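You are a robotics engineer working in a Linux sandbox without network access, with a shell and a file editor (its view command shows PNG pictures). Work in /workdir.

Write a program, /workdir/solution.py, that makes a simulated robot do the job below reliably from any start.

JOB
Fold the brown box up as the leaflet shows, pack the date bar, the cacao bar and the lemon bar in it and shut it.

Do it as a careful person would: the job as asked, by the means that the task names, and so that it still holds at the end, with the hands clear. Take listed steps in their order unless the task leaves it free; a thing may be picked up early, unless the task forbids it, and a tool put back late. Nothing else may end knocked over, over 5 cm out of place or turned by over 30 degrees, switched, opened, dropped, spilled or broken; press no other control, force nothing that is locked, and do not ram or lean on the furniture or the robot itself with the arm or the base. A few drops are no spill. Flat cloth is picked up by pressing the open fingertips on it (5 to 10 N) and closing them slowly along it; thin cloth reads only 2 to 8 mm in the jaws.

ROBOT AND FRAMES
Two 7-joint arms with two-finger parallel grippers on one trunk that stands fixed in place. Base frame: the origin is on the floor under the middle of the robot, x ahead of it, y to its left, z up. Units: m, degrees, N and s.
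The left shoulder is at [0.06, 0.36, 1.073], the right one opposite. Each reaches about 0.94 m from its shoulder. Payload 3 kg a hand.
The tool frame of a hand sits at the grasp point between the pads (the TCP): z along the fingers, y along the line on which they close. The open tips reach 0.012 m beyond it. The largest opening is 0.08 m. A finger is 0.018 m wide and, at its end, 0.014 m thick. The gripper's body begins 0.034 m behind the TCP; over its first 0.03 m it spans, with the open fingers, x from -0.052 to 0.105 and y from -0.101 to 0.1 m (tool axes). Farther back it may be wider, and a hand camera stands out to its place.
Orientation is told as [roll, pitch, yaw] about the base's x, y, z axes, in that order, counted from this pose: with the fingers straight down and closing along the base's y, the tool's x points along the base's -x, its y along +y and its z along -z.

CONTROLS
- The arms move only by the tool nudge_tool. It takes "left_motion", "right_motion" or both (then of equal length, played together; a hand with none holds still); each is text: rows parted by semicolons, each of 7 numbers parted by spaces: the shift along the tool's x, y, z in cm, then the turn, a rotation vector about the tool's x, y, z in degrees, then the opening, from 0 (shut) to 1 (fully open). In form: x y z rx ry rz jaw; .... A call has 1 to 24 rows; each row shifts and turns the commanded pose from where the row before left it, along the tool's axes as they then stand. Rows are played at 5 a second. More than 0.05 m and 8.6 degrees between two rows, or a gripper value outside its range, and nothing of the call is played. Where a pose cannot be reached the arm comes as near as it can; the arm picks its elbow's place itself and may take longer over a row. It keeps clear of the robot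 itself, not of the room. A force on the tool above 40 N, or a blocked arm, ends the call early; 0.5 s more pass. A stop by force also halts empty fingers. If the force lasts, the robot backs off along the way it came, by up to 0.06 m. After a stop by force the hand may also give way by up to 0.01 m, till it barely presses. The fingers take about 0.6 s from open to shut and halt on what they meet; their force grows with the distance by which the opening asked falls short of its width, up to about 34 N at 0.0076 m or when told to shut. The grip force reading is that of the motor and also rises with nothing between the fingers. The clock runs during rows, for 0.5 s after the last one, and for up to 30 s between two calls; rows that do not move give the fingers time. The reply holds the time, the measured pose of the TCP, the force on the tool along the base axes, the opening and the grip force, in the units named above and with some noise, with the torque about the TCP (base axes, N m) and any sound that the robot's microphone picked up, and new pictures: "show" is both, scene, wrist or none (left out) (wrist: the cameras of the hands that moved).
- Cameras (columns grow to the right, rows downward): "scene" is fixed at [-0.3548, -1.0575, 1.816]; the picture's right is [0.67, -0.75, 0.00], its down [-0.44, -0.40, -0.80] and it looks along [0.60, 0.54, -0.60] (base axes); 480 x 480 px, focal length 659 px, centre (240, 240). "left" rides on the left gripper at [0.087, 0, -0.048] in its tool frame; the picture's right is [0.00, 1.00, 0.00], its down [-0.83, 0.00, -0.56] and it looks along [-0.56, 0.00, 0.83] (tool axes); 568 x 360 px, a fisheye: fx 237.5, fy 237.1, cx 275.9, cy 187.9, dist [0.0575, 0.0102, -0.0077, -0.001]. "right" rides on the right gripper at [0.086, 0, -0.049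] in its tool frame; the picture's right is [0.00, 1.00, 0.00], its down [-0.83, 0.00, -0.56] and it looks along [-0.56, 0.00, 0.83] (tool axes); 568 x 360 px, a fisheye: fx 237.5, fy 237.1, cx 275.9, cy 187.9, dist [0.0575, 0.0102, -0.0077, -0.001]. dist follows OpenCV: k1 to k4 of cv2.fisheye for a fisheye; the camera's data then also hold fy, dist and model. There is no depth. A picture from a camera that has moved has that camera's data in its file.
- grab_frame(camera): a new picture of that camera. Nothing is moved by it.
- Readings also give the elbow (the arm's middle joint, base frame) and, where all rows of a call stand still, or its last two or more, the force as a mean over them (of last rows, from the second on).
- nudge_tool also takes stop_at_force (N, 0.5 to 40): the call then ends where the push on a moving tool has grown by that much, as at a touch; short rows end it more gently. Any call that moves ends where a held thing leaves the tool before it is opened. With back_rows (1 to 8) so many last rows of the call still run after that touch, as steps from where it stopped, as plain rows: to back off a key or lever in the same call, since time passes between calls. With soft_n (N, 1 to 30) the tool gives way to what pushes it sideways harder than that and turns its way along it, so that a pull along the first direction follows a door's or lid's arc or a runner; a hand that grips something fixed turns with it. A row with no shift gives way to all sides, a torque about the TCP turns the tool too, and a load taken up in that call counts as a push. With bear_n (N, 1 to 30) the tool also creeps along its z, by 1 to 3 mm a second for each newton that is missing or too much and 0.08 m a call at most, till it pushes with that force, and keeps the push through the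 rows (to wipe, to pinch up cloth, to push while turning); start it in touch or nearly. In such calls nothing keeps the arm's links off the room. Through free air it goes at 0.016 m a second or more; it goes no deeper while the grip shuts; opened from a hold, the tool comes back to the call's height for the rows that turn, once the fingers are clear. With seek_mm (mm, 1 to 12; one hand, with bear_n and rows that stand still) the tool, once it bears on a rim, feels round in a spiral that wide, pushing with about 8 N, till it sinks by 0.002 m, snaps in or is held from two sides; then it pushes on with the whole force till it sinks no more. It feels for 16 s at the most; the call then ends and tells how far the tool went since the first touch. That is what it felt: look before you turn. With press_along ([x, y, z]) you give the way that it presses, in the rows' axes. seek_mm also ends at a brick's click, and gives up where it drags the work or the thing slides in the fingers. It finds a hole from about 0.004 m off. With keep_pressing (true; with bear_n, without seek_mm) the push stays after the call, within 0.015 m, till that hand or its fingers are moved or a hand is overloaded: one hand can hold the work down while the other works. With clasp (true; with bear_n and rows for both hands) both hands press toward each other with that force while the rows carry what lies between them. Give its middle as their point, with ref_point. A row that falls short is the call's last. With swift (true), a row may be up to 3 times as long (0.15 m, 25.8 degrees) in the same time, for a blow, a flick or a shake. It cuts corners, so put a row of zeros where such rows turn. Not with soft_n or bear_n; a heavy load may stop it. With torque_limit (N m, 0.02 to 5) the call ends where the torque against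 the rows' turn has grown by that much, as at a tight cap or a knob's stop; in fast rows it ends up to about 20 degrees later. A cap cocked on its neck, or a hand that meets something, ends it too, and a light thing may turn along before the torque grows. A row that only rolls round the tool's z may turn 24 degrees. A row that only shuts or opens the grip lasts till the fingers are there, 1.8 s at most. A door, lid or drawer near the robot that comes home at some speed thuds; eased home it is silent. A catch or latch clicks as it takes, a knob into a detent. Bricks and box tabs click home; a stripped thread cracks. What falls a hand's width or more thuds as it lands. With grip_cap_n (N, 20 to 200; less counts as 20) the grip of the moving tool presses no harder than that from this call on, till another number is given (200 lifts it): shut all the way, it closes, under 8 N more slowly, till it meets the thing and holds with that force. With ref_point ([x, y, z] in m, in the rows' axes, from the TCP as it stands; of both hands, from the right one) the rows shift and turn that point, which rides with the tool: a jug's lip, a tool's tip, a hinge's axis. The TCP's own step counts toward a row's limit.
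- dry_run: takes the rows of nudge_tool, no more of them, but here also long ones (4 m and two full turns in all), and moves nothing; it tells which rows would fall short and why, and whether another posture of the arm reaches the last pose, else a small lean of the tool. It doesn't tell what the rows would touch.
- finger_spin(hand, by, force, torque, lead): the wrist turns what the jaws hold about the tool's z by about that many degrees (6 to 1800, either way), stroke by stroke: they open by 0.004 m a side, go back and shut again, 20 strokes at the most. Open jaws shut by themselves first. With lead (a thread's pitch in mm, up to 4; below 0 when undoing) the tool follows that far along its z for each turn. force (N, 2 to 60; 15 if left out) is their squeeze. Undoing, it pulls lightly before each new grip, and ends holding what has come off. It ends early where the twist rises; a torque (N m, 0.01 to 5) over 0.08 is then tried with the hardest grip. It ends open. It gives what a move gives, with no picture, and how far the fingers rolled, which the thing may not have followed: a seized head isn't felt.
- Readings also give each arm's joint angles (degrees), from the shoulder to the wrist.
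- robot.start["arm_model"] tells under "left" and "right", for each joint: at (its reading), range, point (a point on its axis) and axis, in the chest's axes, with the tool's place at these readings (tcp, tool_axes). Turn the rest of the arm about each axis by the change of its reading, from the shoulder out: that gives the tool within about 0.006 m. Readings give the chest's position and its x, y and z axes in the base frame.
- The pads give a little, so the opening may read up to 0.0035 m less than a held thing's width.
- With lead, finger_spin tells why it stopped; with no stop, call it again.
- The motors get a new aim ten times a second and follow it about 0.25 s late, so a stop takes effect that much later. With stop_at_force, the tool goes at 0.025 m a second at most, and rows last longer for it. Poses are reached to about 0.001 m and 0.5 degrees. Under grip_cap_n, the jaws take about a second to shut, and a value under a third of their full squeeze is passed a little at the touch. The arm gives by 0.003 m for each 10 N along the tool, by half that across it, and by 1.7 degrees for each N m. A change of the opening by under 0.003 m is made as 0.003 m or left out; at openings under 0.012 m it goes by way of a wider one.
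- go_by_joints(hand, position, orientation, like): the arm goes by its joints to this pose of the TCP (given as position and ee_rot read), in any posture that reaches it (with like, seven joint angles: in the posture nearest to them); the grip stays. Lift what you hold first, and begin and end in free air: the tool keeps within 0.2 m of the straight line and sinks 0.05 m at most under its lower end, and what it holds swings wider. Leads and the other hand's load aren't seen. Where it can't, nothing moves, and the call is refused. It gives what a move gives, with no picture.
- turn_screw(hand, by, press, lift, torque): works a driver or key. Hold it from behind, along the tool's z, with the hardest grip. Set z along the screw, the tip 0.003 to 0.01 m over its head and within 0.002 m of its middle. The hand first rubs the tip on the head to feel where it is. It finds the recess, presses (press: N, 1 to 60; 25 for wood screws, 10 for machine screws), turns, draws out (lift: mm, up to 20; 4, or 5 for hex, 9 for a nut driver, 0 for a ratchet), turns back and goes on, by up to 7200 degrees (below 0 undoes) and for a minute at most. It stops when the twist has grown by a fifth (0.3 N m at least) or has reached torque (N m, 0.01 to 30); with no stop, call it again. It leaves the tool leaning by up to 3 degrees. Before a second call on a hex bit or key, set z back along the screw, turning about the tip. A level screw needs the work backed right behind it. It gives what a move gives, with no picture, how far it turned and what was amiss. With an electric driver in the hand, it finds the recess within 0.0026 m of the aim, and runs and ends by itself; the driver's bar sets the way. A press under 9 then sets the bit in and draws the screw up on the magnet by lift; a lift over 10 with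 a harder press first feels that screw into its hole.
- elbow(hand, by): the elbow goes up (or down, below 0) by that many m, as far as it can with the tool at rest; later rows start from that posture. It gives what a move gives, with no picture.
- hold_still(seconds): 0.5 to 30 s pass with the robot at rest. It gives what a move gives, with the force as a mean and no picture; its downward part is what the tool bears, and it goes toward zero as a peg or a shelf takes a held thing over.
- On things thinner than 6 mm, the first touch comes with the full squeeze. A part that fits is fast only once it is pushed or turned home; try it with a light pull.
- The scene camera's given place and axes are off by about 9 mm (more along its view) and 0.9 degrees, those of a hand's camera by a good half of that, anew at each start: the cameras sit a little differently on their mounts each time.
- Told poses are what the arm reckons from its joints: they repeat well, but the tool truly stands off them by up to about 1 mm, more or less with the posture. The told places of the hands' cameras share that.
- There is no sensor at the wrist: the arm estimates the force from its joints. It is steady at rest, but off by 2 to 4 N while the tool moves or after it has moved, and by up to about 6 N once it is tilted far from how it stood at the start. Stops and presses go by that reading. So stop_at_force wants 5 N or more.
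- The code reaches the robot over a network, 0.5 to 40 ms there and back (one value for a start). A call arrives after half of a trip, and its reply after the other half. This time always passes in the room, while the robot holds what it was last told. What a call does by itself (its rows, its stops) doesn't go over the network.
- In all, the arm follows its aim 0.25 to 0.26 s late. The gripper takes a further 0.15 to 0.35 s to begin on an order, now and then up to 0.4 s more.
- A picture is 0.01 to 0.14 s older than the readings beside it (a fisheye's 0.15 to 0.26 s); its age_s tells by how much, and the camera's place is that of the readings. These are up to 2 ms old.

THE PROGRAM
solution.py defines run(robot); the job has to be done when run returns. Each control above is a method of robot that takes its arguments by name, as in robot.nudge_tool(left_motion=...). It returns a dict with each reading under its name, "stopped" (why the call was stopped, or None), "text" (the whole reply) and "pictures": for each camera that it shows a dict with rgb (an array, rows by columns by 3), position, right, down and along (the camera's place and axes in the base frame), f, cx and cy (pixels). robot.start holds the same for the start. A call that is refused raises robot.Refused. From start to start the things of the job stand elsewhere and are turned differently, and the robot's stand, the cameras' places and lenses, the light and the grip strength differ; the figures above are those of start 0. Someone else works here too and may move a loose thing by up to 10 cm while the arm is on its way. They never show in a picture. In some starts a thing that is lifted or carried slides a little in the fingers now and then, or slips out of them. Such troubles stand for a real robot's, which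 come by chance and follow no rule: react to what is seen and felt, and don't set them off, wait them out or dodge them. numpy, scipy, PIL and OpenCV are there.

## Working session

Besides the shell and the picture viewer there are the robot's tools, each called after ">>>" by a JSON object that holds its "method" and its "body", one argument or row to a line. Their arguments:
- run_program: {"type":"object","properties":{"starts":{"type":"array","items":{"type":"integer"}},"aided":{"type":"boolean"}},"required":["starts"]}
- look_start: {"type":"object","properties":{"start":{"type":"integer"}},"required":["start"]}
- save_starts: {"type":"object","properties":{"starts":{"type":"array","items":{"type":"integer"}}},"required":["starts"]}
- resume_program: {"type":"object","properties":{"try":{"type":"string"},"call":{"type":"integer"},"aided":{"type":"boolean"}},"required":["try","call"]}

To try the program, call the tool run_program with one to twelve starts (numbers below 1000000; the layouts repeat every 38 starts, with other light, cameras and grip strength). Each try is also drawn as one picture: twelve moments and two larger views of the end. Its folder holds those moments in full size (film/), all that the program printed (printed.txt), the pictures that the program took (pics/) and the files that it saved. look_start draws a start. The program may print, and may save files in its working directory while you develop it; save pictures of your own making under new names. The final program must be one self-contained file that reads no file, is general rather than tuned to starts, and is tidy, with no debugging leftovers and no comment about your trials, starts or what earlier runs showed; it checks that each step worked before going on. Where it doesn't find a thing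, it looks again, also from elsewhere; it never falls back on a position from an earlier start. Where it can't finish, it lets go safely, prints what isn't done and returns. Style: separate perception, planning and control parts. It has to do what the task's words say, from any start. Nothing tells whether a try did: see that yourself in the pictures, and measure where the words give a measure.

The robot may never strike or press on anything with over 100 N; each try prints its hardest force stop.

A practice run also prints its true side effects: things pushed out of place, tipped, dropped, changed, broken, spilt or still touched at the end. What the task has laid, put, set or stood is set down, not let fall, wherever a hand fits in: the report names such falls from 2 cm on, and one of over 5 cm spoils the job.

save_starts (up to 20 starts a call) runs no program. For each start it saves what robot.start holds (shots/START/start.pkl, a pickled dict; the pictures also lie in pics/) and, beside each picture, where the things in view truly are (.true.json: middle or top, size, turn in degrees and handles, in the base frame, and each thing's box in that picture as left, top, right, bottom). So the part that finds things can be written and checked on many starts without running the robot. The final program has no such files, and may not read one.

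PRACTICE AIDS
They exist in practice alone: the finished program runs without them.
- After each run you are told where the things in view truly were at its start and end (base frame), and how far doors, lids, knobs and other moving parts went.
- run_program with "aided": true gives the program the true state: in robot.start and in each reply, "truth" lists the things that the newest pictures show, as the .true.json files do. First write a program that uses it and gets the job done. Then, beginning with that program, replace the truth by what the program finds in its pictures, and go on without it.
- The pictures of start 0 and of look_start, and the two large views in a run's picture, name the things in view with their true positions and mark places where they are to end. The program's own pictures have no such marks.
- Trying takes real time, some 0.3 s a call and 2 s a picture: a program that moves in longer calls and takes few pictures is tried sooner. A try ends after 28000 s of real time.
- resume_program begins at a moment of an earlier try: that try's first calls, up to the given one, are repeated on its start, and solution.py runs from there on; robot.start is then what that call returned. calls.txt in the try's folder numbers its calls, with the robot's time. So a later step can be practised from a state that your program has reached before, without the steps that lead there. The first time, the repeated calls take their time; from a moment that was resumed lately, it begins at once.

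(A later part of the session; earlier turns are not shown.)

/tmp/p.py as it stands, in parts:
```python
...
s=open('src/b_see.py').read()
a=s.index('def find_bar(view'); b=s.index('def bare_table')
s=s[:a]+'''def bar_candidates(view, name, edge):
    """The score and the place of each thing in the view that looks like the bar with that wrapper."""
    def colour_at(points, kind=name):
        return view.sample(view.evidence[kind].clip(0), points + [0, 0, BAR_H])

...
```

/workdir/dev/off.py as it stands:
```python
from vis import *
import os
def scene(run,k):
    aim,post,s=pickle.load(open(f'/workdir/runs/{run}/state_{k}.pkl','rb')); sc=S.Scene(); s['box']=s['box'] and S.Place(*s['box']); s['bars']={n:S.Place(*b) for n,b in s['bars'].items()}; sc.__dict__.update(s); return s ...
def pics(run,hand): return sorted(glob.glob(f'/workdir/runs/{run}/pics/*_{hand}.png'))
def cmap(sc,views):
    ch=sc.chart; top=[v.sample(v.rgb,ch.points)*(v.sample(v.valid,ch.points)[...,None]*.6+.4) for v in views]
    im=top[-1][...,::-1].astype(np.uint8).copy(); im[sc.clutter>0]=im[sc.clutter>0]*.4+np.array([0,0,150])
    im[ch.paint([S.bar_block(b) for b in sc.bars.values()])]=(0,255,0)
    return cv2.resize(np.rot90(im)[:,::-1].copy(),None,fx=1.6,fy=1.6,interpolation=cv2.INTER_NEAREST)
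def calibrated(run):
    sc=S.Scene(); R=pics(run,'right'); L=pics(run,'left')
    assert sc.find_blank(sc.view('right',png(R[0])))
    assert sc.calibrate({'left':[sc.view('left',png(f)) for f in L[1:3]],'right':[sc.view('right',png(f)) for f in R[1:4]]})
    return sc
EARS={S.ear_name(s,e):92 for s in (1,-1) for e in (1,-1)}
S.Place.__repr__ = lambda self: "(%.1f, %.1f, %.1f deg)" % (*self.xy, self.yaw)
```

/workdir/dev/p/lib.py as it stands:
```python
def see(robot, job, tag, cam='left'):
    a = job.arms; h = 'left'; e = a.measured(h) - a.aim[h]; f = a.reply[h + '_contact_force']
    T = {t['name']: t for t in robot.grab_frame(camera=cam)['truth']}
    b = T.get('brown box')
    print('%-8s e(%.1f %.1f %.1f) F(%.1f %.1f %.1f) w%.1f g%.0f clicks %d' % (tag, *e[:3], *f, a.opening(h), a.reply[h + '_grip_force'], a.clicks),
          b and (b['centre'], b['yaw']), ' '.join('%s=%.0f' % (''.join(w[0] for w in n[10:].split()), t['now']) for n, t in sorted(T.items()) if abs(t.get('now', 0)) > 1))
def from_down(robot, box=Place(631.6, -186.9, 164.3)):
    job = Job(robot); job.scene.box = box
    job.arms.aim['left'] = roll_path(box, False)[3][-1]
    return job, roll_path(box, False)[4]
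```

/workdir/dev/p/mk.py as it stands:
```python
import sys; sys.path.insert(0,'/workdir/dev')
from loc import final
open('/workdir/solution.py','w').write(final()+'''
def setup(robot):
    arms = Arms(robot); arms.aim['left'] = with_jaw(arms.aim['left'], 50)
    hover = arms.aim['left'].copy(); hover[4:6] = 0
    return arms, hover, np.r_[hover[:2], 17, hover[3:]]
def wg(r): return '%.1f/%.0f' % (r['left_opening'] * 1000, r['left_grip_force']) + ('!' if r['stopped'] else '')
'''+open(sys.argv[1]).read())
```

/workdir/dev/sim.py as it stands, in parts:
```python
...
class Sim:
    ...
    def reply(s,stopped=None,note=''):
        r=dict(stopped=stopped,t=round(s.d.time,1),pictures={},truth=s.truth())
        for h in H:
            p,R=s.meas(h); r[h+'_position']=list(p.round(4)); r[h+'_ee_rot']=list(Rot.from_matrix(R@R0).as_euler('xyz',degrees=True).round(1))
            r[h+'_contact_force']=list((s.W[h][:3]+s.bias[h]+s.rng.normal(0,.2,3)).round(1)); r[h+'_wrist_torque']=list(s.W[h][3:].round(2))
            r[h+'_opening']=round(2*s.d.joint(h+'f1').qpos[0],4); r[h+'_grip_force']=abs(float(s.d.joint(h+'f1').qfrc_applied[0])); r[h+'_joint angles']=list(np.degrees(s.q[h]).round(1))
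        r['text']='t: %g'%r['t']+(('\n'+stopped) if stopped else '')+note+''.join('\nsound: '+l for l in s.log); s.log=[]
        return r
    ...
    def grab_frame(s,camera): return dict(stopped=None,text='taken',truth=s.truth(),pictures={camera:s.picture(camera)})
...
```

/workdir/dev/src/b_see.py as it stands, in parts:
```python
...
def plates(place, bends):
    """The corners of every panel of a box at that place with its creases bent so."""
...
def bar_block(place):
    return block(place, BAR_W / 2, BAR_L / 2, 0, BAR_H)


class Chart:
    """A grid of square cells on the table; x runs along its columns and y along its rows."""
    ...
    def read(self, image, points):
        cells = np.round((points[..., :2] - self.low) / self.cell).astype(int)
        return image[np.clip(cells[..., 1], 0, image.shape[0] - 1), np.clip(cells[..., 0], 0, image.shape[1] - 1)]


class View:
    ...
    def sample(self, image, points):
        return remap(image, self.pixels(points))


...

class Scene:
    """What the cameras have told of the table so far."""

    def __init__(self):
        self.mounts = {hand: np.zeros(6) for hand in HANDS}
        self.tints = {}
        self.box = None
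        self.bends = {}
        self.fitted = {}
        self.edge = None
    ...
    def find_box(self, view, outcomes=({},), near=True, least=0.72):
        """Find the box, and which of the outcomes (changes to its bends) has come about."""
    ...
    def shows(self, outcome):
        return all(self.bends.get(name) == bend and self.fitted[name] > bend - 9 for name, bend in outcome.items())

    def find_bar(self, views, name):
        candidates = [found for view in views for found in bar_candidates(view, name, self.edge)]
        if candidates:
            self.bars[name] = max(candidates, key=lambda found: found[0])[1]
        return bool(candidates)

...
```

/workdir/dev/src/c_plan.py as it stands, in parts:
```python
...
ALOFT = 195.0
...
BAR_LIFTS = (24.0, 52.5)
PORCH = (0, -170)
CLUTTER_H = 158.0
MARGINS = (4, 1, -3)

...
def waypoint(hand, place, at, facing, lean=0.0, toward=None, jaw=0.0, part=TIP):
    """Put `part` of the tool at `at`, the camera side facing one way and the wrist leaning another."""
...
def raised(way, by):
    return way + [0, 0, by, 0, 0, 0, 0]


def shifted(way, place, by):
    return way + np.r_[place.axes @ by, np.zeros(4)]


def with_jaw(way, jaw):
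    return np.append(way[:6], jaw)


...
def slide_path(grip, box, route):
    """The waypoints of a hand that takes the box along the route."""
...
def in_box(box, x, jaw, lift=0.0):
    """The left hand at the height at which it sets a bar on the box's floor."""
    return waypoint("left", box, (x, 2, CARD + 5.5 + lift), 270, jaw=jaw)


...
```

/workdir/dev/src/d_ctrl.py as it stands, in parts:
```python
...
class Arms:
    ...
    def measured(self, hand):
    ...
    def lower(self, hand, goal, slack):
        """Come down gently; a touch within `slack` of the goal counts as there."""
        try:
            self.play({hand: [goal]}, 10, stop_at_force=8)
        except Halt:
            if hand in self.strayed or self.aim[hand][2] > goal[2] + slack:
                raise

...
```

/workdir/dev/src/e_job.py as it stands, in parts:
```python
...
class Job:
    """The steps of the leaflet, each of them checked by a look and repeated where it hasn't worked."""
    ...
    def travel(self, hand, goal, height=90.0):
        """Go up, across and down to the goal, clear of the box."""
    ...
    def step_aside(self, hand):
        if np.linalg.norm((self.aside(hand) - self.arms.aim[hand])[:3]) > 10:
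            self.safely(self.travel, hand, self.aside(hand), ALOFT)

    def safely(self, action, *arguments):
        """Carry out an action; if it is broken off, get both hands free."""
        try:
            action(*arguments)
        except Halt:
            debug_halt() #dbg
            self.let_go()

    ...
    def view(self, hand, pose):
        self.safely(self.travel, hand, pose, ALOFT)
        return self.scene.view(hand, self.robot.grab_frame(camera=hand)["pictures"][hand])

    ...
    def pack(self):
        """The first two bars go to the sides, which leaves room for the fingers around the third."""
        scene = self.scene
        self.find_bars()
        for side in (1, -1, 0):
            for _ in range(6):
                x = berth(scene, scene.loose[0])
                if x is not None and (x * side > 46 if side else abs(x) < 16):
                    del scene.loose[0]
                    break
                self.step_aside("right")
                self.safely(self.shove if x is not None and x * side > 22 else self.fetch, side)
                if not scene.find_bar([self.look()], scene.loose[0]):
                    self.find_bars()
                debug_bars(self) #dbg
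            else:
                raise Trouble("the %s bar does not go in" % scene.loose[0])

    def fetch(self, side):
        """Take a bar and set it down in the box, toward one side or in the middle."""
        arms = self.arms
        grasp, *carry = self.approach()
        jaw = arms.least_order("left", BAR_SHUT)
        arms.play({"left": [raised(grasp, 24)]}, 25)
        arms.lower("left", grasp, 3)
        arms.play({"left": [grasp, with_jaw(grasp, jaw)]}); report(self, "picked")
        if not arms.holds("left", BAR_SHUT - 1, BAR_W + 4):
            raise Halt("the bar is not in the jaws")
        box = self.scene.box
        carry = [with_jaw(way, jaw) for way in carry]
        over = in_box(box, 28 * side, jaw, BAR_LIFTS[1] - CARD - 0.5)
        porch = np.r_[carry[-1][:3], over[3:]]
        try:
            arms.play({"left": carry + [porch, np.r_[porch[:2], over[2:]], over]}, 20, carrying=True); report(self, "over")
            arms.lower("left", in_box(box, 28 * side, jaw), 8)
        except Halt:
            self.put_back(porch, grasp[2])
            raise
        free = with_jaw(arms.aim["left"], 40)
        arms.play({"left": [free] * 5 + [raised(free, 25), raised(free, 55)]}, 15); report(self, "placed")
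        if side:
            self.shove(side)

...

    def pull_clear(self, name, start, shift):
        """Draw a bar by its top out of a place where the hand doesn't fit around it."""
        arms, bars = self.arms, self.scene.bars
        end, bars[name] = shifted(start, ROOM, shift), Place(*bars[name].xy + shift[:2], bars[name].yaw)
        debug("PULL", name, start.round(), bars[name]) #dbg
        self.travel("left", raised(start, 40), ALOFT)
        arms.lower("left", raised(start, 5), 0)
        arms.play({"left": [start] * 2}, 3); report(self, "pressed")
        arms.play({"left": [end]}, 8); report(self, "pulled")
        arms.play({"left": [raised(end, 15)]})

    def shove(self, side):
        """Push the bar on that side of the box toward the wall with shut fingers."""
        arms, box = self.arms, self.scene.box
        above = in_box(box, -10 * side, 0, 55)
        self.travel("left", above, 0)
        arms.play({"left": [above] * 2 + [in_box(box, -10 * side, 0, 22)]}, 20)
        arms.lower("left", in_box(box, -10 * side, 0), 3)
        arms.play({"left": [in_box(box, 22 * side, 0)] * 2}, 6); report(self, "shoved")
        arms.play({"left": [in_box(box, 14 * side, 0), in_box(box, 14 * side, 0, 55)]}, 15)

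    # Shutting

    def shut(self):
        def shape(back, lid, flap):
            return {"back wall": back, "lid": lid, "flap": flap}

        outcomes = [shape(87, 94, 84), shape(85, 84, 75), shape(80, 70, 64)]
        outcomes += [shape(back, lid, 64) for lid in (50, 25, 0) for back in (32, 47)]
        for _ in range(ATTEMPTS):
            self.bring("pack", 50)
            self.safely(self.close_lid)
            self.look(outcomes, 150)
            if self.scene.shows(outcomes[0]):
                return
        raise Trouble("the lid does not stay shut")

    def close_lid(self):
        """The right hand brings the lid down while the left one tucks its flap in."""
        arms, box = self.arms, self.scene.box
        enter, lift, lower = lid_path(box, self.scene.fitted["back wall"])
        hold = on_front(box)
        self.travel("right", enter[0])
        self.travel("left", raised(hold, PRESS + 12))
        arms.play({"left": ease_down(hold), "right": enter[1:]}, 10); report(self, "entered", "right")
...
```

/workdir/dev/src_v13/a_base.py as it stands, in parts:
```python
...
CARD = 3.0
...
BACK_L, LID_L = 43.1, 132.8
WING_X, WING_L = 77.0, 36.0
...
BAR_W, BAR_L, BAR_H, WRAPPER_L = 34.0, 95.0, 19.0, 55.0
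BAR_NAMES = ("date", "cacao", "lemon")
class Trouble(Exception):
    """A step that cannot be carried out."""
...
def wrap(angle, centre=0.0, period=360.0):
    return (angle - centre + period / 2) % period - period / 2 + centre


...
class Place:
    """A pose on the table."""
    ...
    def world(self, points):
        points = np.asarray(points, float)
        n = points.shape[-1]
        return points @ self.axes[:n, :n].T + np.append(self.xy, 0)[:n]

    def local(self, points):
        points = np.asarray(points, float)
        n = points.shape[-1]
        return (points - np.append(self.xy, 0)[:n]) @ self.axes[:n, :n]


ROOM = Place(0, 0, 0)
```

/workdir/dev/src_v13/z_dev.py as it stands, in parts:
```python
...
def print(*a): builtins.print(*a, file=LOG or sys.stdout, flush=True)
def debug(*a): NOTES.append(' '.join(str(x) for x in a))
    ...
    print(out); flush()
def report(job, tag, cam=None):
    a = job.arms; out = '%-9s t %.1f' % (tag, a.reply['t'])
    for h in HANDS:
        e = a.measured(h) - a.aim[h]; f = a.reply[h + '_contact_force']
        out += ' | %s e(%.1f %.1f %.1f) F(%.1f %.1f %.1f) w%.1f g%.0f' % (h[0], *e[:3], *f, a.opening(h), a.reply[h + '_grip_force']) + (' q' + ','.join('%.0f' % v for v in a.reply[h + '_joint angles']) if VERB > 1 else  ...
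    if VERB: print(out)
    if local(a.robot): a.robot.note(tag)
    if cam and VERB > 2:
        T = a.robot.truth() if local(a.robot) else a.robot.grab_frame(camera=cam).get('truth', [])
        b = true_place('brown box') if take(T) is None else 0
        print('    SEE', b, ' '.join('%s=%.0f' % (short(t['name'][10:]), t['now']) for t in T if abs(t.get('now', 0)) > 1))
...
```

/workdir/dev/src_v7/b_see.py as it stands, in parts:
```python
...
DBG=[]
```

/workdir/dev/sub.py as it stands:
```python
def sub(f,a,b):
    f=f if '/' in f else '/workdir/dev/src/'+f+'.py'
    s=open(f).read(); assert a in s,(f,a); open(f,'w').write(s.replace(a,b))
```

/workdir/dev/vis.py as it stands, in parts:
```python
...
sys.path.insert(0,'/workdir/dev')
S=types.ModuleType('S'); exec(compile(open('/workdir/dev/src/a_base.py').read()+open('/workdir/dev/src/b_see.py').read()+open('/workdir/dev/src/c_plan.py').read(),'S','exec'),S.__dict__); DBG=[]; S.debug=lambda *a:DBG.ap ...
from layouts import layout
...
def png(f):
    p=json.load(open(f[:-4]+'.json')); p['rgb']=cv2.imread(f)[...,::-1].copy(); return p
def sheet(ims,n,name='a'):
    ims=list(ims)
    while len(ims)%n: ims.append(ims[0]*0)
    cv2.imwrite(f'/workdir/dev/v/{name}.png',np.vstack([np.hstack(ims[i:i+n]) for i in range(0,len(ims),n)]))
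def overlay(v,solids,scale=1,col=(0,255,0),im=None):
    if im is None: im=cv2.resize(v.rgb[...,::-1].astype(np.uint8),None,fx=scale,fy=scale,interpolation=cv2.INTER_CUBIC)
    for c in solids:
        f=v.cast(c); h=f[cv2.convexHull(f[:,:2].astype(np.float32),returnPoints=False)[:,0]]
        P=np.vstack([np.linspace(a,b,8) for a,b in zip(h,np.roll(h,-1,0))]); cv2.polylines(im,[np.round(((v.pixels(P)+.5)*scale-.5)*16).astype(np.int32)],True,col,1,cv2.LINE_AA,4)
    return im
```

```bash
cd /workdir; cat > /tmp/y.py <<'E'
import sys; sys.path.insert(0,'/workdir/dev')
from off import *
from multiprocessing import Pool
def load(run):
    sc=S.Scene(); sc.__dict__.update(pickle.load(open('/tmp/sc_%s.pkl'%run,'rb'))); sc.box=S.Place(*sc.box); return sc
def shape(back, lid, flap): return {"back wall": back, "lid": lid, "flap": flap}
outcomes = [shape(87, 94, 84), shape(85, 84, 75), shape(80, 70, 64)]
outcomes += [shape(back, lid, 64) for lid in (50, 25, 0) for back in (32, 47)]
def one(run):
    sc=load(run); v=sc.view('right',png(pics(run,'right')[-1])); DBG.clear(); ok=sc.find_box(v,outcomes)
    return '%s %s %s %s %s'%(run,sc.box,[(sc.bends[k],round(sc.fitted[k],1)) for k in ('back wall','lid','flap')],DBG[0][1][:3],DBG[1])
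if __name__=='__main__':
  runs=[os.path.basename(d) for r in ('066','069') for d in sorted(glob.glob('/workdir/runs/%s_start*'%r)) if d[-3:] not in ('179','184')]
  with Pool(2) as p:
    for o in p.map(one,runs): print(o)
  ims=[]
  for run in ('069_start180','069_start181','069_start178'):
    sc=load(run); v=sc.view('right',png(pics(run,'right')[-1])); sc.find_box(v,outcomes)
    ims.append(overlay(v,S.plates(sc.box,sc.fitted),3)[120:720,960:1440])
  sheet(ims,3)
E
time python3 /tmp/y.py
```

```text
066_start164 (606.7, -146.4, 162.6 deg) [(87, np.float64(88.5)), (94, np.float64(94.0)), (84, np.float64(84.0))] [     0.  -2312. -16561.] ('share 0.98',)
066_start165 (607.6, -178.3, 162.7 deg) [(87, np.float64(90.2)), (94, np.float64(94.0)), (84, np.float64(84.0))] [     0.  -2322. -16148.] ('share 0.97',)
066_start166 (606.0, -143.7, 162.9 deg) [(87, np.float64(89.2)), (94, np.float64(94.0)), (84, np.float64(84.0))] [     0.  -2138. -15627.] ('share 0.95',)
066_start167 (606.1, -141.7, 163.2 deg) [(87, np.float64(88.0)), (94, np.float64(94.0)), (84, np.float64(84.0))] [     0.  -2076. -15702.] ('share 0.93',)
066_start168 (607.9, -164.4, 163.0 deg) [(87, np.float64(90.0)), (94, np.float64(94.0)), (84, np.float64(84.0))] [     0.  -1906. -14730.] ('share 0.94',)
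066_start169 (605.0, -145.1, 163.3 deg) [(87, np.float64(88.7)), (94, np.float64(94.0)), (84, np.float64(84.0))] [     0.  -2212. -15752.] ('share 0.95',)
066_start170 (607.4, -145.9, 162.9 deg) [(87, np.float64(88.5)), (94, np.float64(94.0)), (84, np.float64(84.0))] [     0.  -2065. -15713.] ('share 0.96',)
066_start171 (606.4, -144.5, 162.9 deg) [(87, np.float64(89.3)), (94, np.float64(94.0)), (84, np.float64(84.0))] [     0.  -2251. -16263.] ('share 0.88',)
066_start172 (606.3, -145.0, 162.6 deg) [(87, np.float64(88.8)), (94, np.float64(94.0)), (84, np.float64(84.0))] [     0.  -2256. -16217.] ('share 0.99',)
066_start173 (605.6, -141.8, 163.4 deg) [(87, np.float64(88.2)), (94, np.float64(94.0)), (84, np.float64(84.0))] [     0.  -1760. -14223.] ('share 0.96',)
066_start174 (606.5, -144.2, 162.8 deg) [(87, np.float64(88.5)), (94, np.float64(94.0)), (84, np.float64(84.0))] [     0.  -2270. -16512.] ('share 0.96',)
066_start175 (608.3, -142.0, 162.6 deg) [(87, np.float64(89.0)), (94, np.float64(94.0)), (84, np.float64(84.0))] [     0.  -2200. -15837.] ('share 0.98',)
069_start176 (606.1, -145.1, 162.8 deg) [(87, np.float64(88.2)), (94, np.float64(94.0)), (84, np.float64(84.0))] [     0.  -1698. -14607.] ('share 0.97',)
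069_start177 (607.7, -143.2, 163.0 deg) [(87, np.float64(88.4)), (94, np.float64(94.0)), (84, np.float64(84.0))] [     0.  -1780. -14314.] ('share 0.94',)
069_start178 (608.2, -144.8, 163.5 deg) [(87, np.float64(87.9)), (94, np.float64(94.0)), (84, np.float64(84.0))] [     0.  -1907. -14709.] ('share 0.96',)
069_start180 (608.1, -145.1, 162.6 deg) [(87, np.float64(86.9)), (94, np.float64(94.0)), (84, np.float64(84.0))] [     0.   -753. -14919.] ('share 0.93',)
069_start181 (606.1, -143.4, 162.5 deg) [(87, np.float64(89.3)), (94, np.float64(94.0)), (84, np.float64(84.0))] [     0.  -2121. -15891.] ('share 0.98',)
069_start182 (604.9, -143.7, 163.2 deg) [(87, np.float64(88.0)), (94, np.float64(94.0)), (84, np.float64(84.0))] [     0.  -1813. -14855.] ('share 0.92',)
069_start183 (606.6, -144.6, 162.8 deg) [(87, np.float64(87.8)), (94, np.float64(94.0)), (84, np.float64(84.0))] [     0.  -2057. -15416.] ('share 0.97',)
069_start185 (608.5, -168.2, 162.7 deg) [(87, np.float64(88.6)), (94, np.float64(94.0)), (84, np.float64(84.0))] [     0.  -2019. -15228.] ('share 0.95',)
069_start186 (606.1, -178.4, 163.2 deg) [(87, np.float64(87.6)), (94, np.float64(94.0)), (84, np.float64(84.0))] [     0.  -2782. -17814.] ('share 0.99',)
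069_start187 (605.2, -176.5, 162.9 deg) [(87, np.float64(87.7)), (94, np.float64(94.0)), (84, np.float64(84.0))] [     0.  -2084. -15579.] ('share 0.90',)
real	0m4.856s
user	0m7.659s
sys	0m0.272s
```

View /workdir/dev/v/a.png

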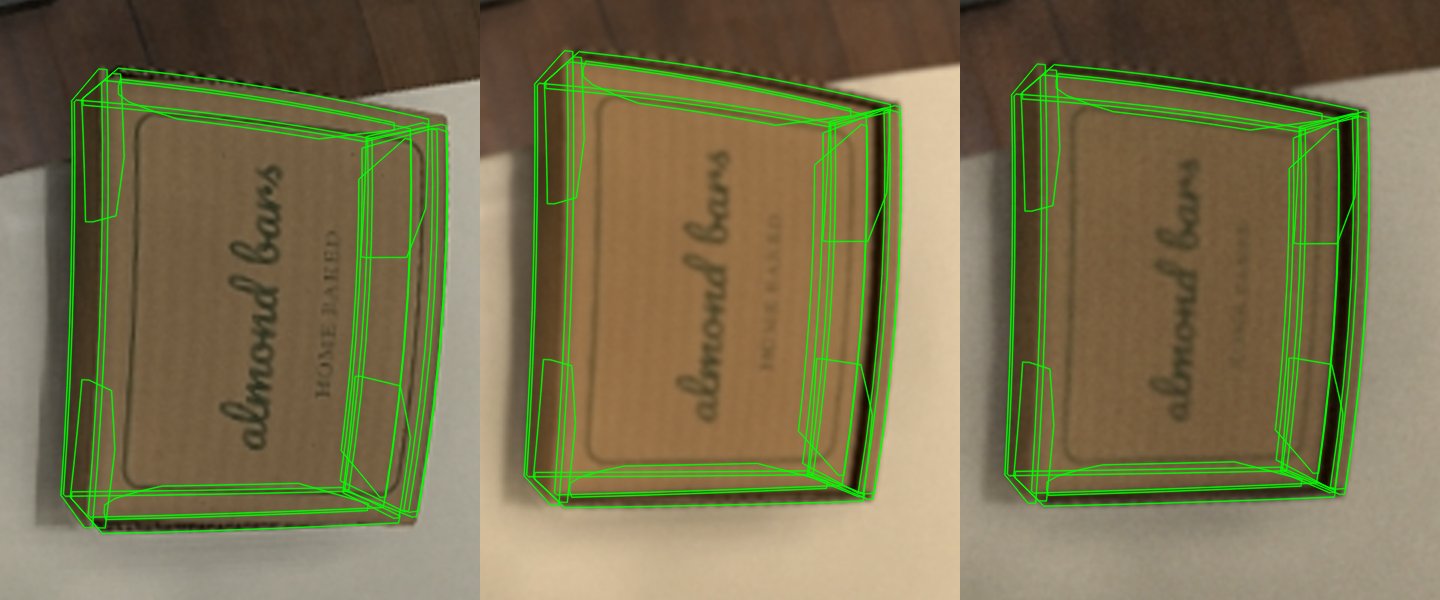

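```bash
cd /workdir; cat > /tmp/z.py <<'E'
import sys; sys.path.insert(0,'/tmp')
from y import *
runs=[os.path.basename(d) for r in ('053','066','069') for d in sorted(glob.glob('/workdir/runs/%s_start*'%r)) if d[-3:] not in ('179','184','160')]
for run in runs:
    sc=load(run); v=sc.view('right',png(pics(run,'right')[-1])); sc.find_box(v,outcomes)
    ch=S.Chart((-50,-76),(50,-44),2.0); P=sc.box.world(ch.points+[0,0,46])
    g=v.sample(v.rgb.mean(axis=2),P).mean(axis=1); print(run[4:],' '.join('%3.0f'%x for x in 100*g/np.median(g[-5:])))
E
python3 /tmp/z.py
```

```text
start152 167 155 113 100 101  89  43  16  13  21  64  93 100 104 102  88  93
start153 162 159 107 100 103 100  54  28  28  23  59  95 100 106 106  86  92
start154 178 170 135 108 106  97  61  27  19  22  53  87 100 107 107  97  96
start155 173 172 124 103 106 105  66  32  30  26  45  92 100 107 108  94  91
start156 158 156 104  93  96  94  37  13  12  59  94  97 101 100  84  83 100
start157 180 170 132 110 108  96  58  30  25  26  55  88 100 108 109  98  98
start158 163 141 111 104 102  84  51  33  29  38  69  91 100 105 101  90  96
start159 157 147 105  95  97  87  37  15  30  82  96 102 104 100  83  95 103
start161 162 150 105  99 101  90  42  26  23  27  73  94 100 104 100  83  96
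start162 164 149 121 104 101  89  61  35  27  34  61  88 100 106 105  97  98
start163 170 160 133 111 105  97  75  52  41  38  52  78  96 103 106 100  94
start164 170 154 113 105 105  92  51  32  29  26  47  87 100 107 109  97  93
start165 158 149 114  99 100  91  57  32  27  24  35  73  93 101 105 100  89
start166 172 163 123 103 103  96  56  21  16  21  59  91 100 105 104  91  94
start167 162 144 117 104  99  81  51  30  25  36  66  90 100 104 101  93  96
start168 170 159 118 105 107  99  62  32  29  25  43  84  98 106 108 100  90
start169 167 159 116 104 107 102  65  42  40  35  39  80  96 104 107 100  87
start170 148 143  97  94  96  94  44  21  49  94  97 102 102  94  79 100 100
start171 169 163 111 101 104  99  48  23  22  19  59  95 100 105 104  86  92
start172 167 146 114 103  99  80  46  24  26  53  84  97 103 103  95  91 100
start173 173 155 111 105 106  90  43  27  25  23  53  91 100 107 107  93  93
start174 163 140 103  99  99  80  32  13  34  82  98 103 104 100  84  95 103
start175 179 166 129 109 110 100  69  44  38  36  53  84 100 107 109 100  96
start176 172 150 119 105  99  79  46  25  30  58  86  99 104 103  96  93 100
start177 152 147 107  95  97  92  45  21  49  93  99 103 103  96  81 100 102
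start178 167 149 117 103 100  84  48  21  16  28  63  90 100 104 102  93  95
start180  94  98 103 106 104 102  77  90 105 100 100 102 102 100  98  99 101
start181 168 155 122 103 101  90  56  22  20  52  86 100 104 104  96  90 100
start182 157 141 111 102 102  88  57  39  35  47  79  97 103 106 100  90  99
start183 167 163 111  99 102  97  46  20  19  16  20  74  93 100 104 101  82
start185 157 155 110  98 102 100  58  31  31  27  26  74  94 100 104 100  81
start186 166 159 113 100 102  91  43  19  16  13  20  69  93 100 104 101  84
start187 151 146  96  93  96  85  34  23  21  35  89  94 100 100  93  77 100
```

```bash
cd /workdir/dev; python3 - <<'E'
from sub import sub
sub('b_see','''class Scene:
''','''def slit_shows(view, box):
    """Whether there is a dark slit between the front wall and the lid, which hides it while it stands ajar."""
    strip = box.world(Chart((-50, -68), (50, -44), 2.0).points + [0, 0, CARD + BACK_L])
    grey = view.sample(view.rgb.mean(axis=2), strip).mean(axis=1)
    debug("slit %.2f" % (grey[:8].min() / np.median(grey[-5:]))) #dbg
    return grey[:8].min() < 0.6 * np.median(grey[-5:])


class Scene:
''')
sub('e_job','''            self.look(outcomes, 150)
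            if self.scene.shows(outcomes[0]):
''','''            view = self.look(outcomes, 150)
            if self.scene.shows(outcomes[0]) and slit_shows(view, self.scene.box):
''')
sub('c_plan','''    return waypoint("left", box, (x, 2, CARD + 5.5 + lift), 270, jaw=jaw)
''','''    return waypoint("left", box, (x, BERTH_Y, CARD + 5.5 + lift), 270, jaw=jaw)


def beside_bar(box, x, lift=0.0):
    """The left hand low in the box, its fingers spread along it so that they push a bar square."""
    return waypoint("left", box, (x, BERTH_Y, CARD + 5.5 + lift), 0, jaw=SPREAD)
''')
sub('c_plan','''PORCH = (0, -170)
''','''PORCH = (0, -170)
BERTH_Y, SPREAD = 4.0, 44.0
''')
open('src/c_plan.py','a').write('''

def in_lids_way(box, bar):
    """Whether a bar reaches to where a wing or the flap has to go in."""
    corners = box.local(bar_block(bar))
    return np.abs(corners[:, 0]).max() > WING_X - 2 or corners[:, 1].min() < -57


def inward_path(box, bar):
    """Press on a bar with spread fingertips and draw it square, away from the walls."""
    bar = Place(*bar.xy, wrap(bar.yaw, box.yaw, 180))
    goal = Place(*box.world((np.clip(box.local(bar.xy)[0], -48, 48), BERTH_Y)), box.yaw)
    press = waypoint("left", bar, (0, 0, CARD + BAR_H - 3), 0, jaw=SPREAD)
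    return [press] + slide_path(press, bar, [goal])
''')
s=open('src/e_job.py').read()
old=s[s.index('    def shove'):s.index('    # Shutting')]
sub('e_job',old,'''    def shove(self, side):
        """Push the bar on that side of the box toward the wall."""
        arms, box = self.arms, self.scene.box
        self.travel("left", beside_bar(box, -10 * side, 55), 0)
        arms.play({"left": [beside_bar(box, -10 * side, 22)]}, 20)
        arms.lower("left", beside_bar(box, -10 * side), 3)
        arms.play({"left": [beside_bar(box, 27 * side)] * 2}, 6); report(self, "shoved")
        arms.play({"left": [beside_bar(box, 19 * side), beside_bar(box, 19 * side, 55)]}, 15)

    def make_room(self):
        """Draw in the bars that the lid would come down on."""
        scene = self.scene
        for _ in range(4):
            view = self.look()
            found = [scene.bars[name] for name in BAR_NAMES if scene.find_bar([view], name)]
            debug_packed(self) #dbg
            strays = [bar for bar in found if in_lids_way(scene.box, bar)]
            if not strays:
                return
            self.step_aside("right")
            for bar in strays:
                self.safely(self.draw, inward_path(scene.box, bar))

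    def draw(self, path):
        """Slide a bar along under the fingertips."""
        arms, start = self.arms, path[0]
        self.travel("left", raised(start, 40), ALOFT)
        arms.lower("left", raised(start, 5), 0)
        arms.play({"left": [start] * 2}, 3); report(self, "pressed")
        arms.play({"left": path[1:]}, 8); report(self, "pulled")
        arms.play({"left": [raised(path[-1], 15)]})

''')
s=open('src/e_job.py').read()
old=s[s.index('    def pull_clear'):s.index('    def shove')]
sub('e_job',old,'''    def pull_clear(self, name, start, shift):
        """Draw a bar by its top out of a place where the hand doesn't fit around it."""
        bars = self.scene.bars
        bars[name] = Place(*bars[name].xy + shift[:2], bars[name].yaw)
        debug("PULL", name, start.round(), bars[name]) #dbg
        self.draw([start, shifted(start, ROOM, shift)])

''')
sub('e_job','''                raise Trouble("the %s bar does not go in" % scene.loose[0])
''','''                raise Trouble("the %s bar does not go in" % scene.loose[0])
        self.make_room()
''')
sub('e_job','free = with_jaw(arms.aim["left"], 40)','free = with_jaw(arms.aim["left"], 39)')
sub('z_dev','def report(','''def debug_packed(job):
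    s = job.scene
    print('    PACKED', ' '.join('%s(%.0f %.0f %.0f)m%.1f' % (n[0], *s.box.local(b.xy), wrap(b.yaw - s.box.yaw, 0, 180), np.abs(s.box.local(bar_block(b))[:, 0]).max()) for n, b in s.bars.items()))
def report(''')
E
cd /workdir; cat > /tmp/x.py <<'E'
import pickle,base64
s=open('/workdir/dev/p/lib.py').read()
s+='''
import pickle, base64
def restore(robot):
    job = Job(robot); job.scene.__dict__.update(pickle.loads(base64.b64decode(%r))); job.scene.box = Place(*job.scene.box); job.scene.loose = []
    return job
def bars(job, tag):
    T = {t['name']: t for t in job.robot.grab_frame(camera='right')['truth']}
    P = {n: Place(t['centre'][0] * 1000, t['centre'][1] * 1000, t['yaw']) for n, t in T.items() if n.endswith(' bar') or n == 'brown box'}
    b = P.pop('brown box'); print(tag, b.xy, b.yaw, [(n[0], b.local(p.xy).round(), wrap(p.yaw - b.yaw, 0, 90)) for n, p in P.items()])
def run(robot):
    job = restore(robot); scene = job.scene; arms = job.arms
    play = arms.play
    def loud(paths, *a, **k):
        play(paths, *a, **k)
        if 'left' in paths and arms.aim['left'][2] < 45: print('  z %%.1f' %% arms.aim['left'][2], (arms.measured('left') - arms.aim['left'])[:3].round(1), arms.reply['left_contact_force'])
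    arms.play = loud
    look = job.look
    def seen(*a):
        v = look(*a)
        if not a: bars(job, 'true'); print([(n[0], scene.box.local(scene.bars[n].xy).round(), round(wrap(scene.bars[n].yaw - scene.box.yaw, 0, 180))) for n in BAR_NAMES if scene.find_bar([v], n)])
        return v
    job.look = seen
    job.make_room()
    job.shut()
    print('shut; once more'); job.close_lid(); job.step_aside('left'); job.step_aside('right')
''' % base64.b64encode(open('/tmp/sc_069_start180.pkl','rb').read())
open('/workdir/dev/p/a.py','w').write(s)
E
python3 /tmp/x.py; python3 dev/p/mk.py dev/p/a.py
```

```text
(no output)
```

>>> {"method": "resume_program", "body": {
  "try": "069_start180",
  "call": 391,
  "aided": true
}}

```text
start 180: the program ran to its end; ended at 871 s after 75 calls; force stops 0; side effects: none; picture: runs/083_start180/film.png
truly, at the start (base frame, m): brown box middle [0.675, -0.139, 0.741], turned 172.0 degrees; date bar middle [0.665, 0.169, 0.749], turned 80.0 degrees; brown box inside top [0.674, -0.141, 0.743], turned 172.0 degrees; cacao bar middle [0.762, 0.066, 0.749], turned 70.0 degrees; lemon bar middle [0.769, 0.19, 0.749], turned 7.0 degrees; pothos cutting middle [0.669, 0.285, 0.824], turned -20.0 degrees; pothos cutting middle [0.723, 0.285, 0.824], turned 20.0 degrees; glass tube middle [0.669, 0.375, 0.813], turned -90.0 degrees; pothos cutting middle [0.777, 0.285, 0.824], turned -5.0 degrees; glass tube middle [0.723, 0.375, 0.813], turned -90.0 degrees; brown box right back ear middle [0.56, -0.217, 0.741], turned to 0.0 degrees (shut 90.0, open 0.0); brown box right side middle [0.572, -0.125, 0.741], turned to 0.0 degrees (shut 90.0, open 0.0); cutting holder middle [0.75, 0.285, 0.777],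 turned -90.0 degrees; pothos cutting middle [0.831, 0.285, 0.824], turned 10.0 degrees; glass tube middle [0.777, 0.375, 0.813], turned -90.0 degrees; brown box right lid wing middle [0.557, -0.309, 0.741], turned to 0.0 degrees (shut 90.0, open 0.0)
truly, at the end (base frame, m): brown box middle [0.608, -0.139, 0.741], turned 163.0 degrees; date bar middle [0.561, -0.121, 0.752], turned -19.0 degrees; brown box inside top [0.608, -0.141, 0.743], turned 163.0 degrees; cacao bar middle [0.655, -0.159, 0.752], turned -25.0 degrees; lemon bar middle [0.61, -0.137, 0.752], turned -18.0 degrees; pothos cutting middle [0.669, 0.285, 0.824], turned -20.0 degrees; pothos cutting middle [0.723, 0.285, 0.824], turned 20.0 degrees; glass tube middle [0.669, 0.375, 0.813], turned -90.0 degrees; brown box right front ear middle [0.577, -0.058, 0.763], turned to 89.5 degrees (shut 90.0, open 0.0); cutting holder middle [0.75, 0.285, 0.777], turned -90.0 degrees; pothos cutting middle [0.777, 0.285, 0.824], turned -5.0 degrees; glass tube middle [0.723, 0.375, 0.813], turned -90.0 degrees; brown box wall top middle [0.629, -0.074, 0.785], turned to 88.0 degrees (shut 90.0, open 0.0); brown box front wall middle [0.63, -0.071, 0.763], turned to 89.3 degrees (shut 90.0, open 0.0); brown box inner wall middle [0.628, -0.077, 0.764], turned to 91.0 degrees (shut 90.0, open 0.0); brown box lid flap middle [0.626, -0.082, 0.761], turned to 83.9 degrees (shut 90.0, open 0.0)
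truly, parts that move: brown box right back ear turns from 90 (shut) to 0 (open) degrees: 0 at the start, -2.7 to 172.1 on the way, 89.3 at the end; brown box right side turns from 90 (shut) to 0 (open) degrees: 0 at the start, 0 to 136 on the way, 89.7 at the end; brown box right lid wing turns from 90 (shut) to 0 (open) degrees: 0 at the start, 0 to 172 on the way, 88.4 at the end; brown box right front ear turns from 90 (shut) to 0 (open) degrees: -0 at the start, -2.7 to 172 on the way, 89.5 at the end; brown box inner wall turns from 90 (shut) to 0 (open) degrees: 0 at the start, 0 to 108.2 on the way, 91 at the end; brown box back wall turns from 90 (shut) to 0 (open) degrees: -0 at the start, -1.1 to 90.6 on the way, 87.2 at the end; brown box left side turns from 90 (shut) to 0 (open) degrees: 0 at the start, 0 to 136.9 on the way, 89.7 at the end; brown box front wall turns from 90 (shut) to 0 (open) degrees: -0 at the start, -0 to 92.5 on the way, 89.3 at the end
true [ 605. -147.] 163.0 [('d', array([51., -3.]), -2.0), ('c', array([-53.,   5.]), -12.0), ('l', array([-0., -3.]), 0.0)]
[('d', array([52., -6.]), -3), ('c', array([-54.,   3.]), -13), ('l', array([-0., -1.]), -1)]
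  z 36.0 [ 1.4 -0.8  0.6] [-2.0, -0.5, -0.8]
  z 31.0 [ 1.3 -1.   2.5] [-1.2, 2.8, 4.5]
  z 31.0 [ 1.2 -1.   2.4] [0.2, 0.5, 4.2]
true [ 605. -147.] 163.0 [('d', array([51., -3.]), -2.0), ('c', array([-52.,   5.]), -10.0), ('l', array([-0., -3.]), 0.0)]
[('d', array([52., -7.]), -3), ('c', array([-52.,   3.]), -10), ('l', array([-1., -0.]), -1)]
  z 36.0 [-0.1 -1.  -0.2] [0.1, 0.4, -1.3]
  z 31.0 [ 0.1 -1.2  2.3] [-2.9, 0.4, 2.8]
  z 31.0 [ 0.7 -0.6  2.3] [1.1, 0.2, 2.1]
true [ 605. -147.] 163.0 [('d', array([51., -3.]), -2.0), ('c', array([-50.,   5.]), -8.0), ('l', array([-0., -3.]), 0.0)]
[('d', array([52., -4.]), -3), ('c', array([-51.,   4.]), -8), ('l', array([-1.,  0.]), -1)]
shut; once more
```

```bash
cd /workdir/dev; python3 - <<'E'
from sub import sub
sub('c_plan','''    """Press on a bar with spread fingertips and draw it square, away from the walls."""
    bar = Place(*bar.xy, wrap(bar.yaw, box.yaw, 180))
    goal = Place(*box.world((np.clip(box.local(bar.xy)[0], -48, 48), BERTH_Y)), box.yaw)
    press = waypoint("left", bar, (0, 0, CARD + BAR_H - 3), 0, jaw=SPREAD)
''','''    """Press on a bar with spread fingertips and draw it away from the walls, a little farther than it has to go."""
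    bar = Place(*bar.xy, wrap(bar.yaw, box.yaw, 180))
    goal = Place(*box.world((np.clip(box.local(bar.xy)[0], -45, 45), BERTH_Y)), box.yaw - (bar.yaw - box.yaw) / 2)
    press = waypoint("left", bar, (0, 0, CARD + BAR_H - 4), 0, jaw=SPREAD)
''')
E
cd /workdir; python3 - <<'E'
s=open('dev/p/a.py').read()
s=s.replace('''    job.shut()
    print('shut; once more'); job.close_lid(); job.step_aside('left'); job.step_aside('right')
''','')
open('dev/p/a.py','w').write(s)
E
python3 dev/p/mk.py dev/p/a.py
```

```text
(no output)
```

>>> {"method": "resume_program", "body": {
  "try": "069_start180",
  "call": 391,
  "aided": true
}}

```text
start 180: the program ran to its end; ended at 764 s after 18 calls; force stops 0; side effects: none; picture: runs/084_start180/film.png
truly, at the start (base frame, m): brown box middle [0.675, -0.139, 0.741], turned 172.0 degrees; date bar middle [0.665, 0.169, 0.749], turned 80.0 degrees; brown box inside top [0.674, -0.141, 0.743], turned 172.0 degrees; cacao bar middle [0.762, 0.066, 0.749], turned 70.0 degrees; lemon bar middle [0.769, 0.19, 0.749], turned 7.0 degrees; pothos cutting middle [0.669, 0.285, 0.824], turned -20.0 degrees; pothos cutting middle [0.723, 0.285, 0.824], turned 20.0 degrees; glass tube middle [0.669, 0.375, 0.813], turned -90.0 degrees; pothos cutting middle [0.777, 0.285, 0.824], turned -5.0 degrees; glass tube middle [0.723, 0.375, 0.813], turned -90.0 degrees; brown box right back ear middle [0.56, -0.217, 0.741], turned to 0.0 degrees (shut 90.0, open 0.0); brown box right side middle [0.572, -0.125, 0.741], turned to 0.0 degrees (shut 90.0, open 0.0); cutting holder middle [0.75, 0.285, 0.777], turned -90.0 degrees; pothos cutting middle [0.831, 0.285, 0.824], turned 10.0 degrees; glass tube middle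 [0.777, 0.375, 0.813], turned -90.0 degrees; brown box right lid wing middle [0.557, -0.309, 0.741], turned to 0.0 degrees (shut 90.0, open 0.0)
truly, at the end (base frame, m): brown box middle [0.605, -0.147, 0.741], turned 163.0 degrees; date bar middle [0.557, -0.129, 0.752], turned -19.0 degrees; brown box inside top [0.604, -0.149, 0.743], turned 163.0 degrees; cacao bar middle [0.65, -0.166, 0.752], turned -21.0 degrees; lemon bar middle [0.606, -0.145, 0.752], turned -17.0 degrees; brown box left lid wing middle [0.631, -0.326, 0.809], turned to 88.7 degrees (shut 90.0, open 0.0); brown box left back ear middle [0.64, -0.229, 0.763], turned to 90.7 degrees (shut 90.0, open 0.0); brown box lid middle [0.556, -0.308, 0.793], turned to -0.4 degrees (shut 90.0, open 0.0); brown box left side middle [0.683, -0.171, 0.763], turned to 89.0 degrees (shut 90.0, open 0.0); brown box lid flap middle [0.539, -0.364, 0.842], turned to 61.4 degrees (shut 90.0, open 0.0); brown box back wall middle [0.578, -0.234, 0.752], turned to 28.4 degrees (shut 90.0, open 0.0); brown box right lid wing middle [0.483, -0.281, 0.809], turned to 89.0 degrees (shut 90.0, open 0.0); brown box right back ear middle [0.53, -0.195, 0.763], turned to 92.0 degrees (shut 90.0, open 0.0); pothos cutting middle [0.669, 0.285, 0.824], turned -20.0 degrees; brown box wall top middle [0.625, -0.082, 0.785], turned to 88.0 degrees (shut 90.0, open 0.0); brown box inner wall middle [0.624, -0.085, 0.764], turned to 91.0 degrees (shut 90.0, open 0.0)
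truly, parts that move: brown box right back ear turns from 90 (shut) to 0 (open) degrees: 0 at the start, 0 to 92 on the way, 92 at the end; brown box right side turns from 90 (shut) to 0 (open) degrees: 0 at the start, 0 to 89.8 on the way, 89.8 at the end; brown box right lid wing turns from 90 (shut) to 0 (open) degrees: 0 at the start, 0 to 89.1 on the way, 89 at the end; brown box left lid wing turns from 90 (shut) to 0 (open) degrees: 88.7 at the start, 88.7 to 88.7 on the way, 88.7 at the end; brown box left back ear turns from 90 (shut) to 0 (open) degrees: 90.7 at the start, 90.7 to 90.7 on the way, 90.7 at the end; brown box lid turns from 90 (shut) to 0 (open) degrees: -0.4 at the start, -0.4 to -0.4 on the way, -0.4 at the end; brown box lid flap turns from 90 (shut) to 0 (open) degrees: 61.4 at the start, 61.4 to 61.4 on the way, 61.4 at the end; brown box left side turns from 90 (shut) to 0 (open) degrees: 89 at the start, 89 to 89 on the way, 89 at the end
true [ 605. -147.] 163.0 [('d', array([51., -3.]), -2.0), ('c', array([-53.,   5.]), -12.0), ('l', array([-0., -3.]), 0.0)]
[('d', array([52., -6.]), -3), ('c', array([-54.,   3.]), -13), ('l', array([-1.,  0.]), -1)]
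  z 35.0 [-0.5  0.1  0.2] [0.2, 1.0, -0.4]
  z 30.0 [-0.1 -0.6  3.1] [-3.4, 2.6, 5.4]
  z 30.0 [ 0.1 -0.3  3.3] [1.9, 1.1, 4.9]
true [ 605. -147.] 163.0 [('d', array([51., -3.]), -2.0), ('c', array([-49.,   5.]), -4.0), ('l', array([-0., -2.]), 0.0)]
[('d', array([52., -5.]), -3), ('c', array([-49.,   3.]), -3), ('l', array([-1., -1.]), -1)]
```

```bash
cd /workdir; python3 dev/loc.py build 0 99 1; python3 -c "import ast;ast.parse(open('solution.py').read())"; cat /tmp/s.sh
```

```text
# summary of a run: s.sh NNN
for d in /workdir/runs/$1_start*; do s=${d##*start}; echo "#### $s ($((s%38))) $(grep -c LOOK $d/log.txt) looks; last: $(grep '^==' $d/log.txt | tail -1 | cut -c1-50)"; grep -E "^  > (left|right|stop|HALT)|^==|TROUBLE|UNW|PULL" $d/log.txt | grep -v "HALT stopped\|HALT a pose" | grep -B1 -v "^==" | grep -v "^--" | sed -E 's/out of reach, approached as far as the arm can//; s/\(the readings.*//; s/^ *\. .*(UNW[A-Z]* [A-Za-z]*).*/  \1/; s/^ *\. .*(PULL[^;]*).*/  \1/; s/^(== [0-9]).* t /\1 t /; s/ +/ /g' | cut -c1-120 | tr '\n' '|'; echo; done
```

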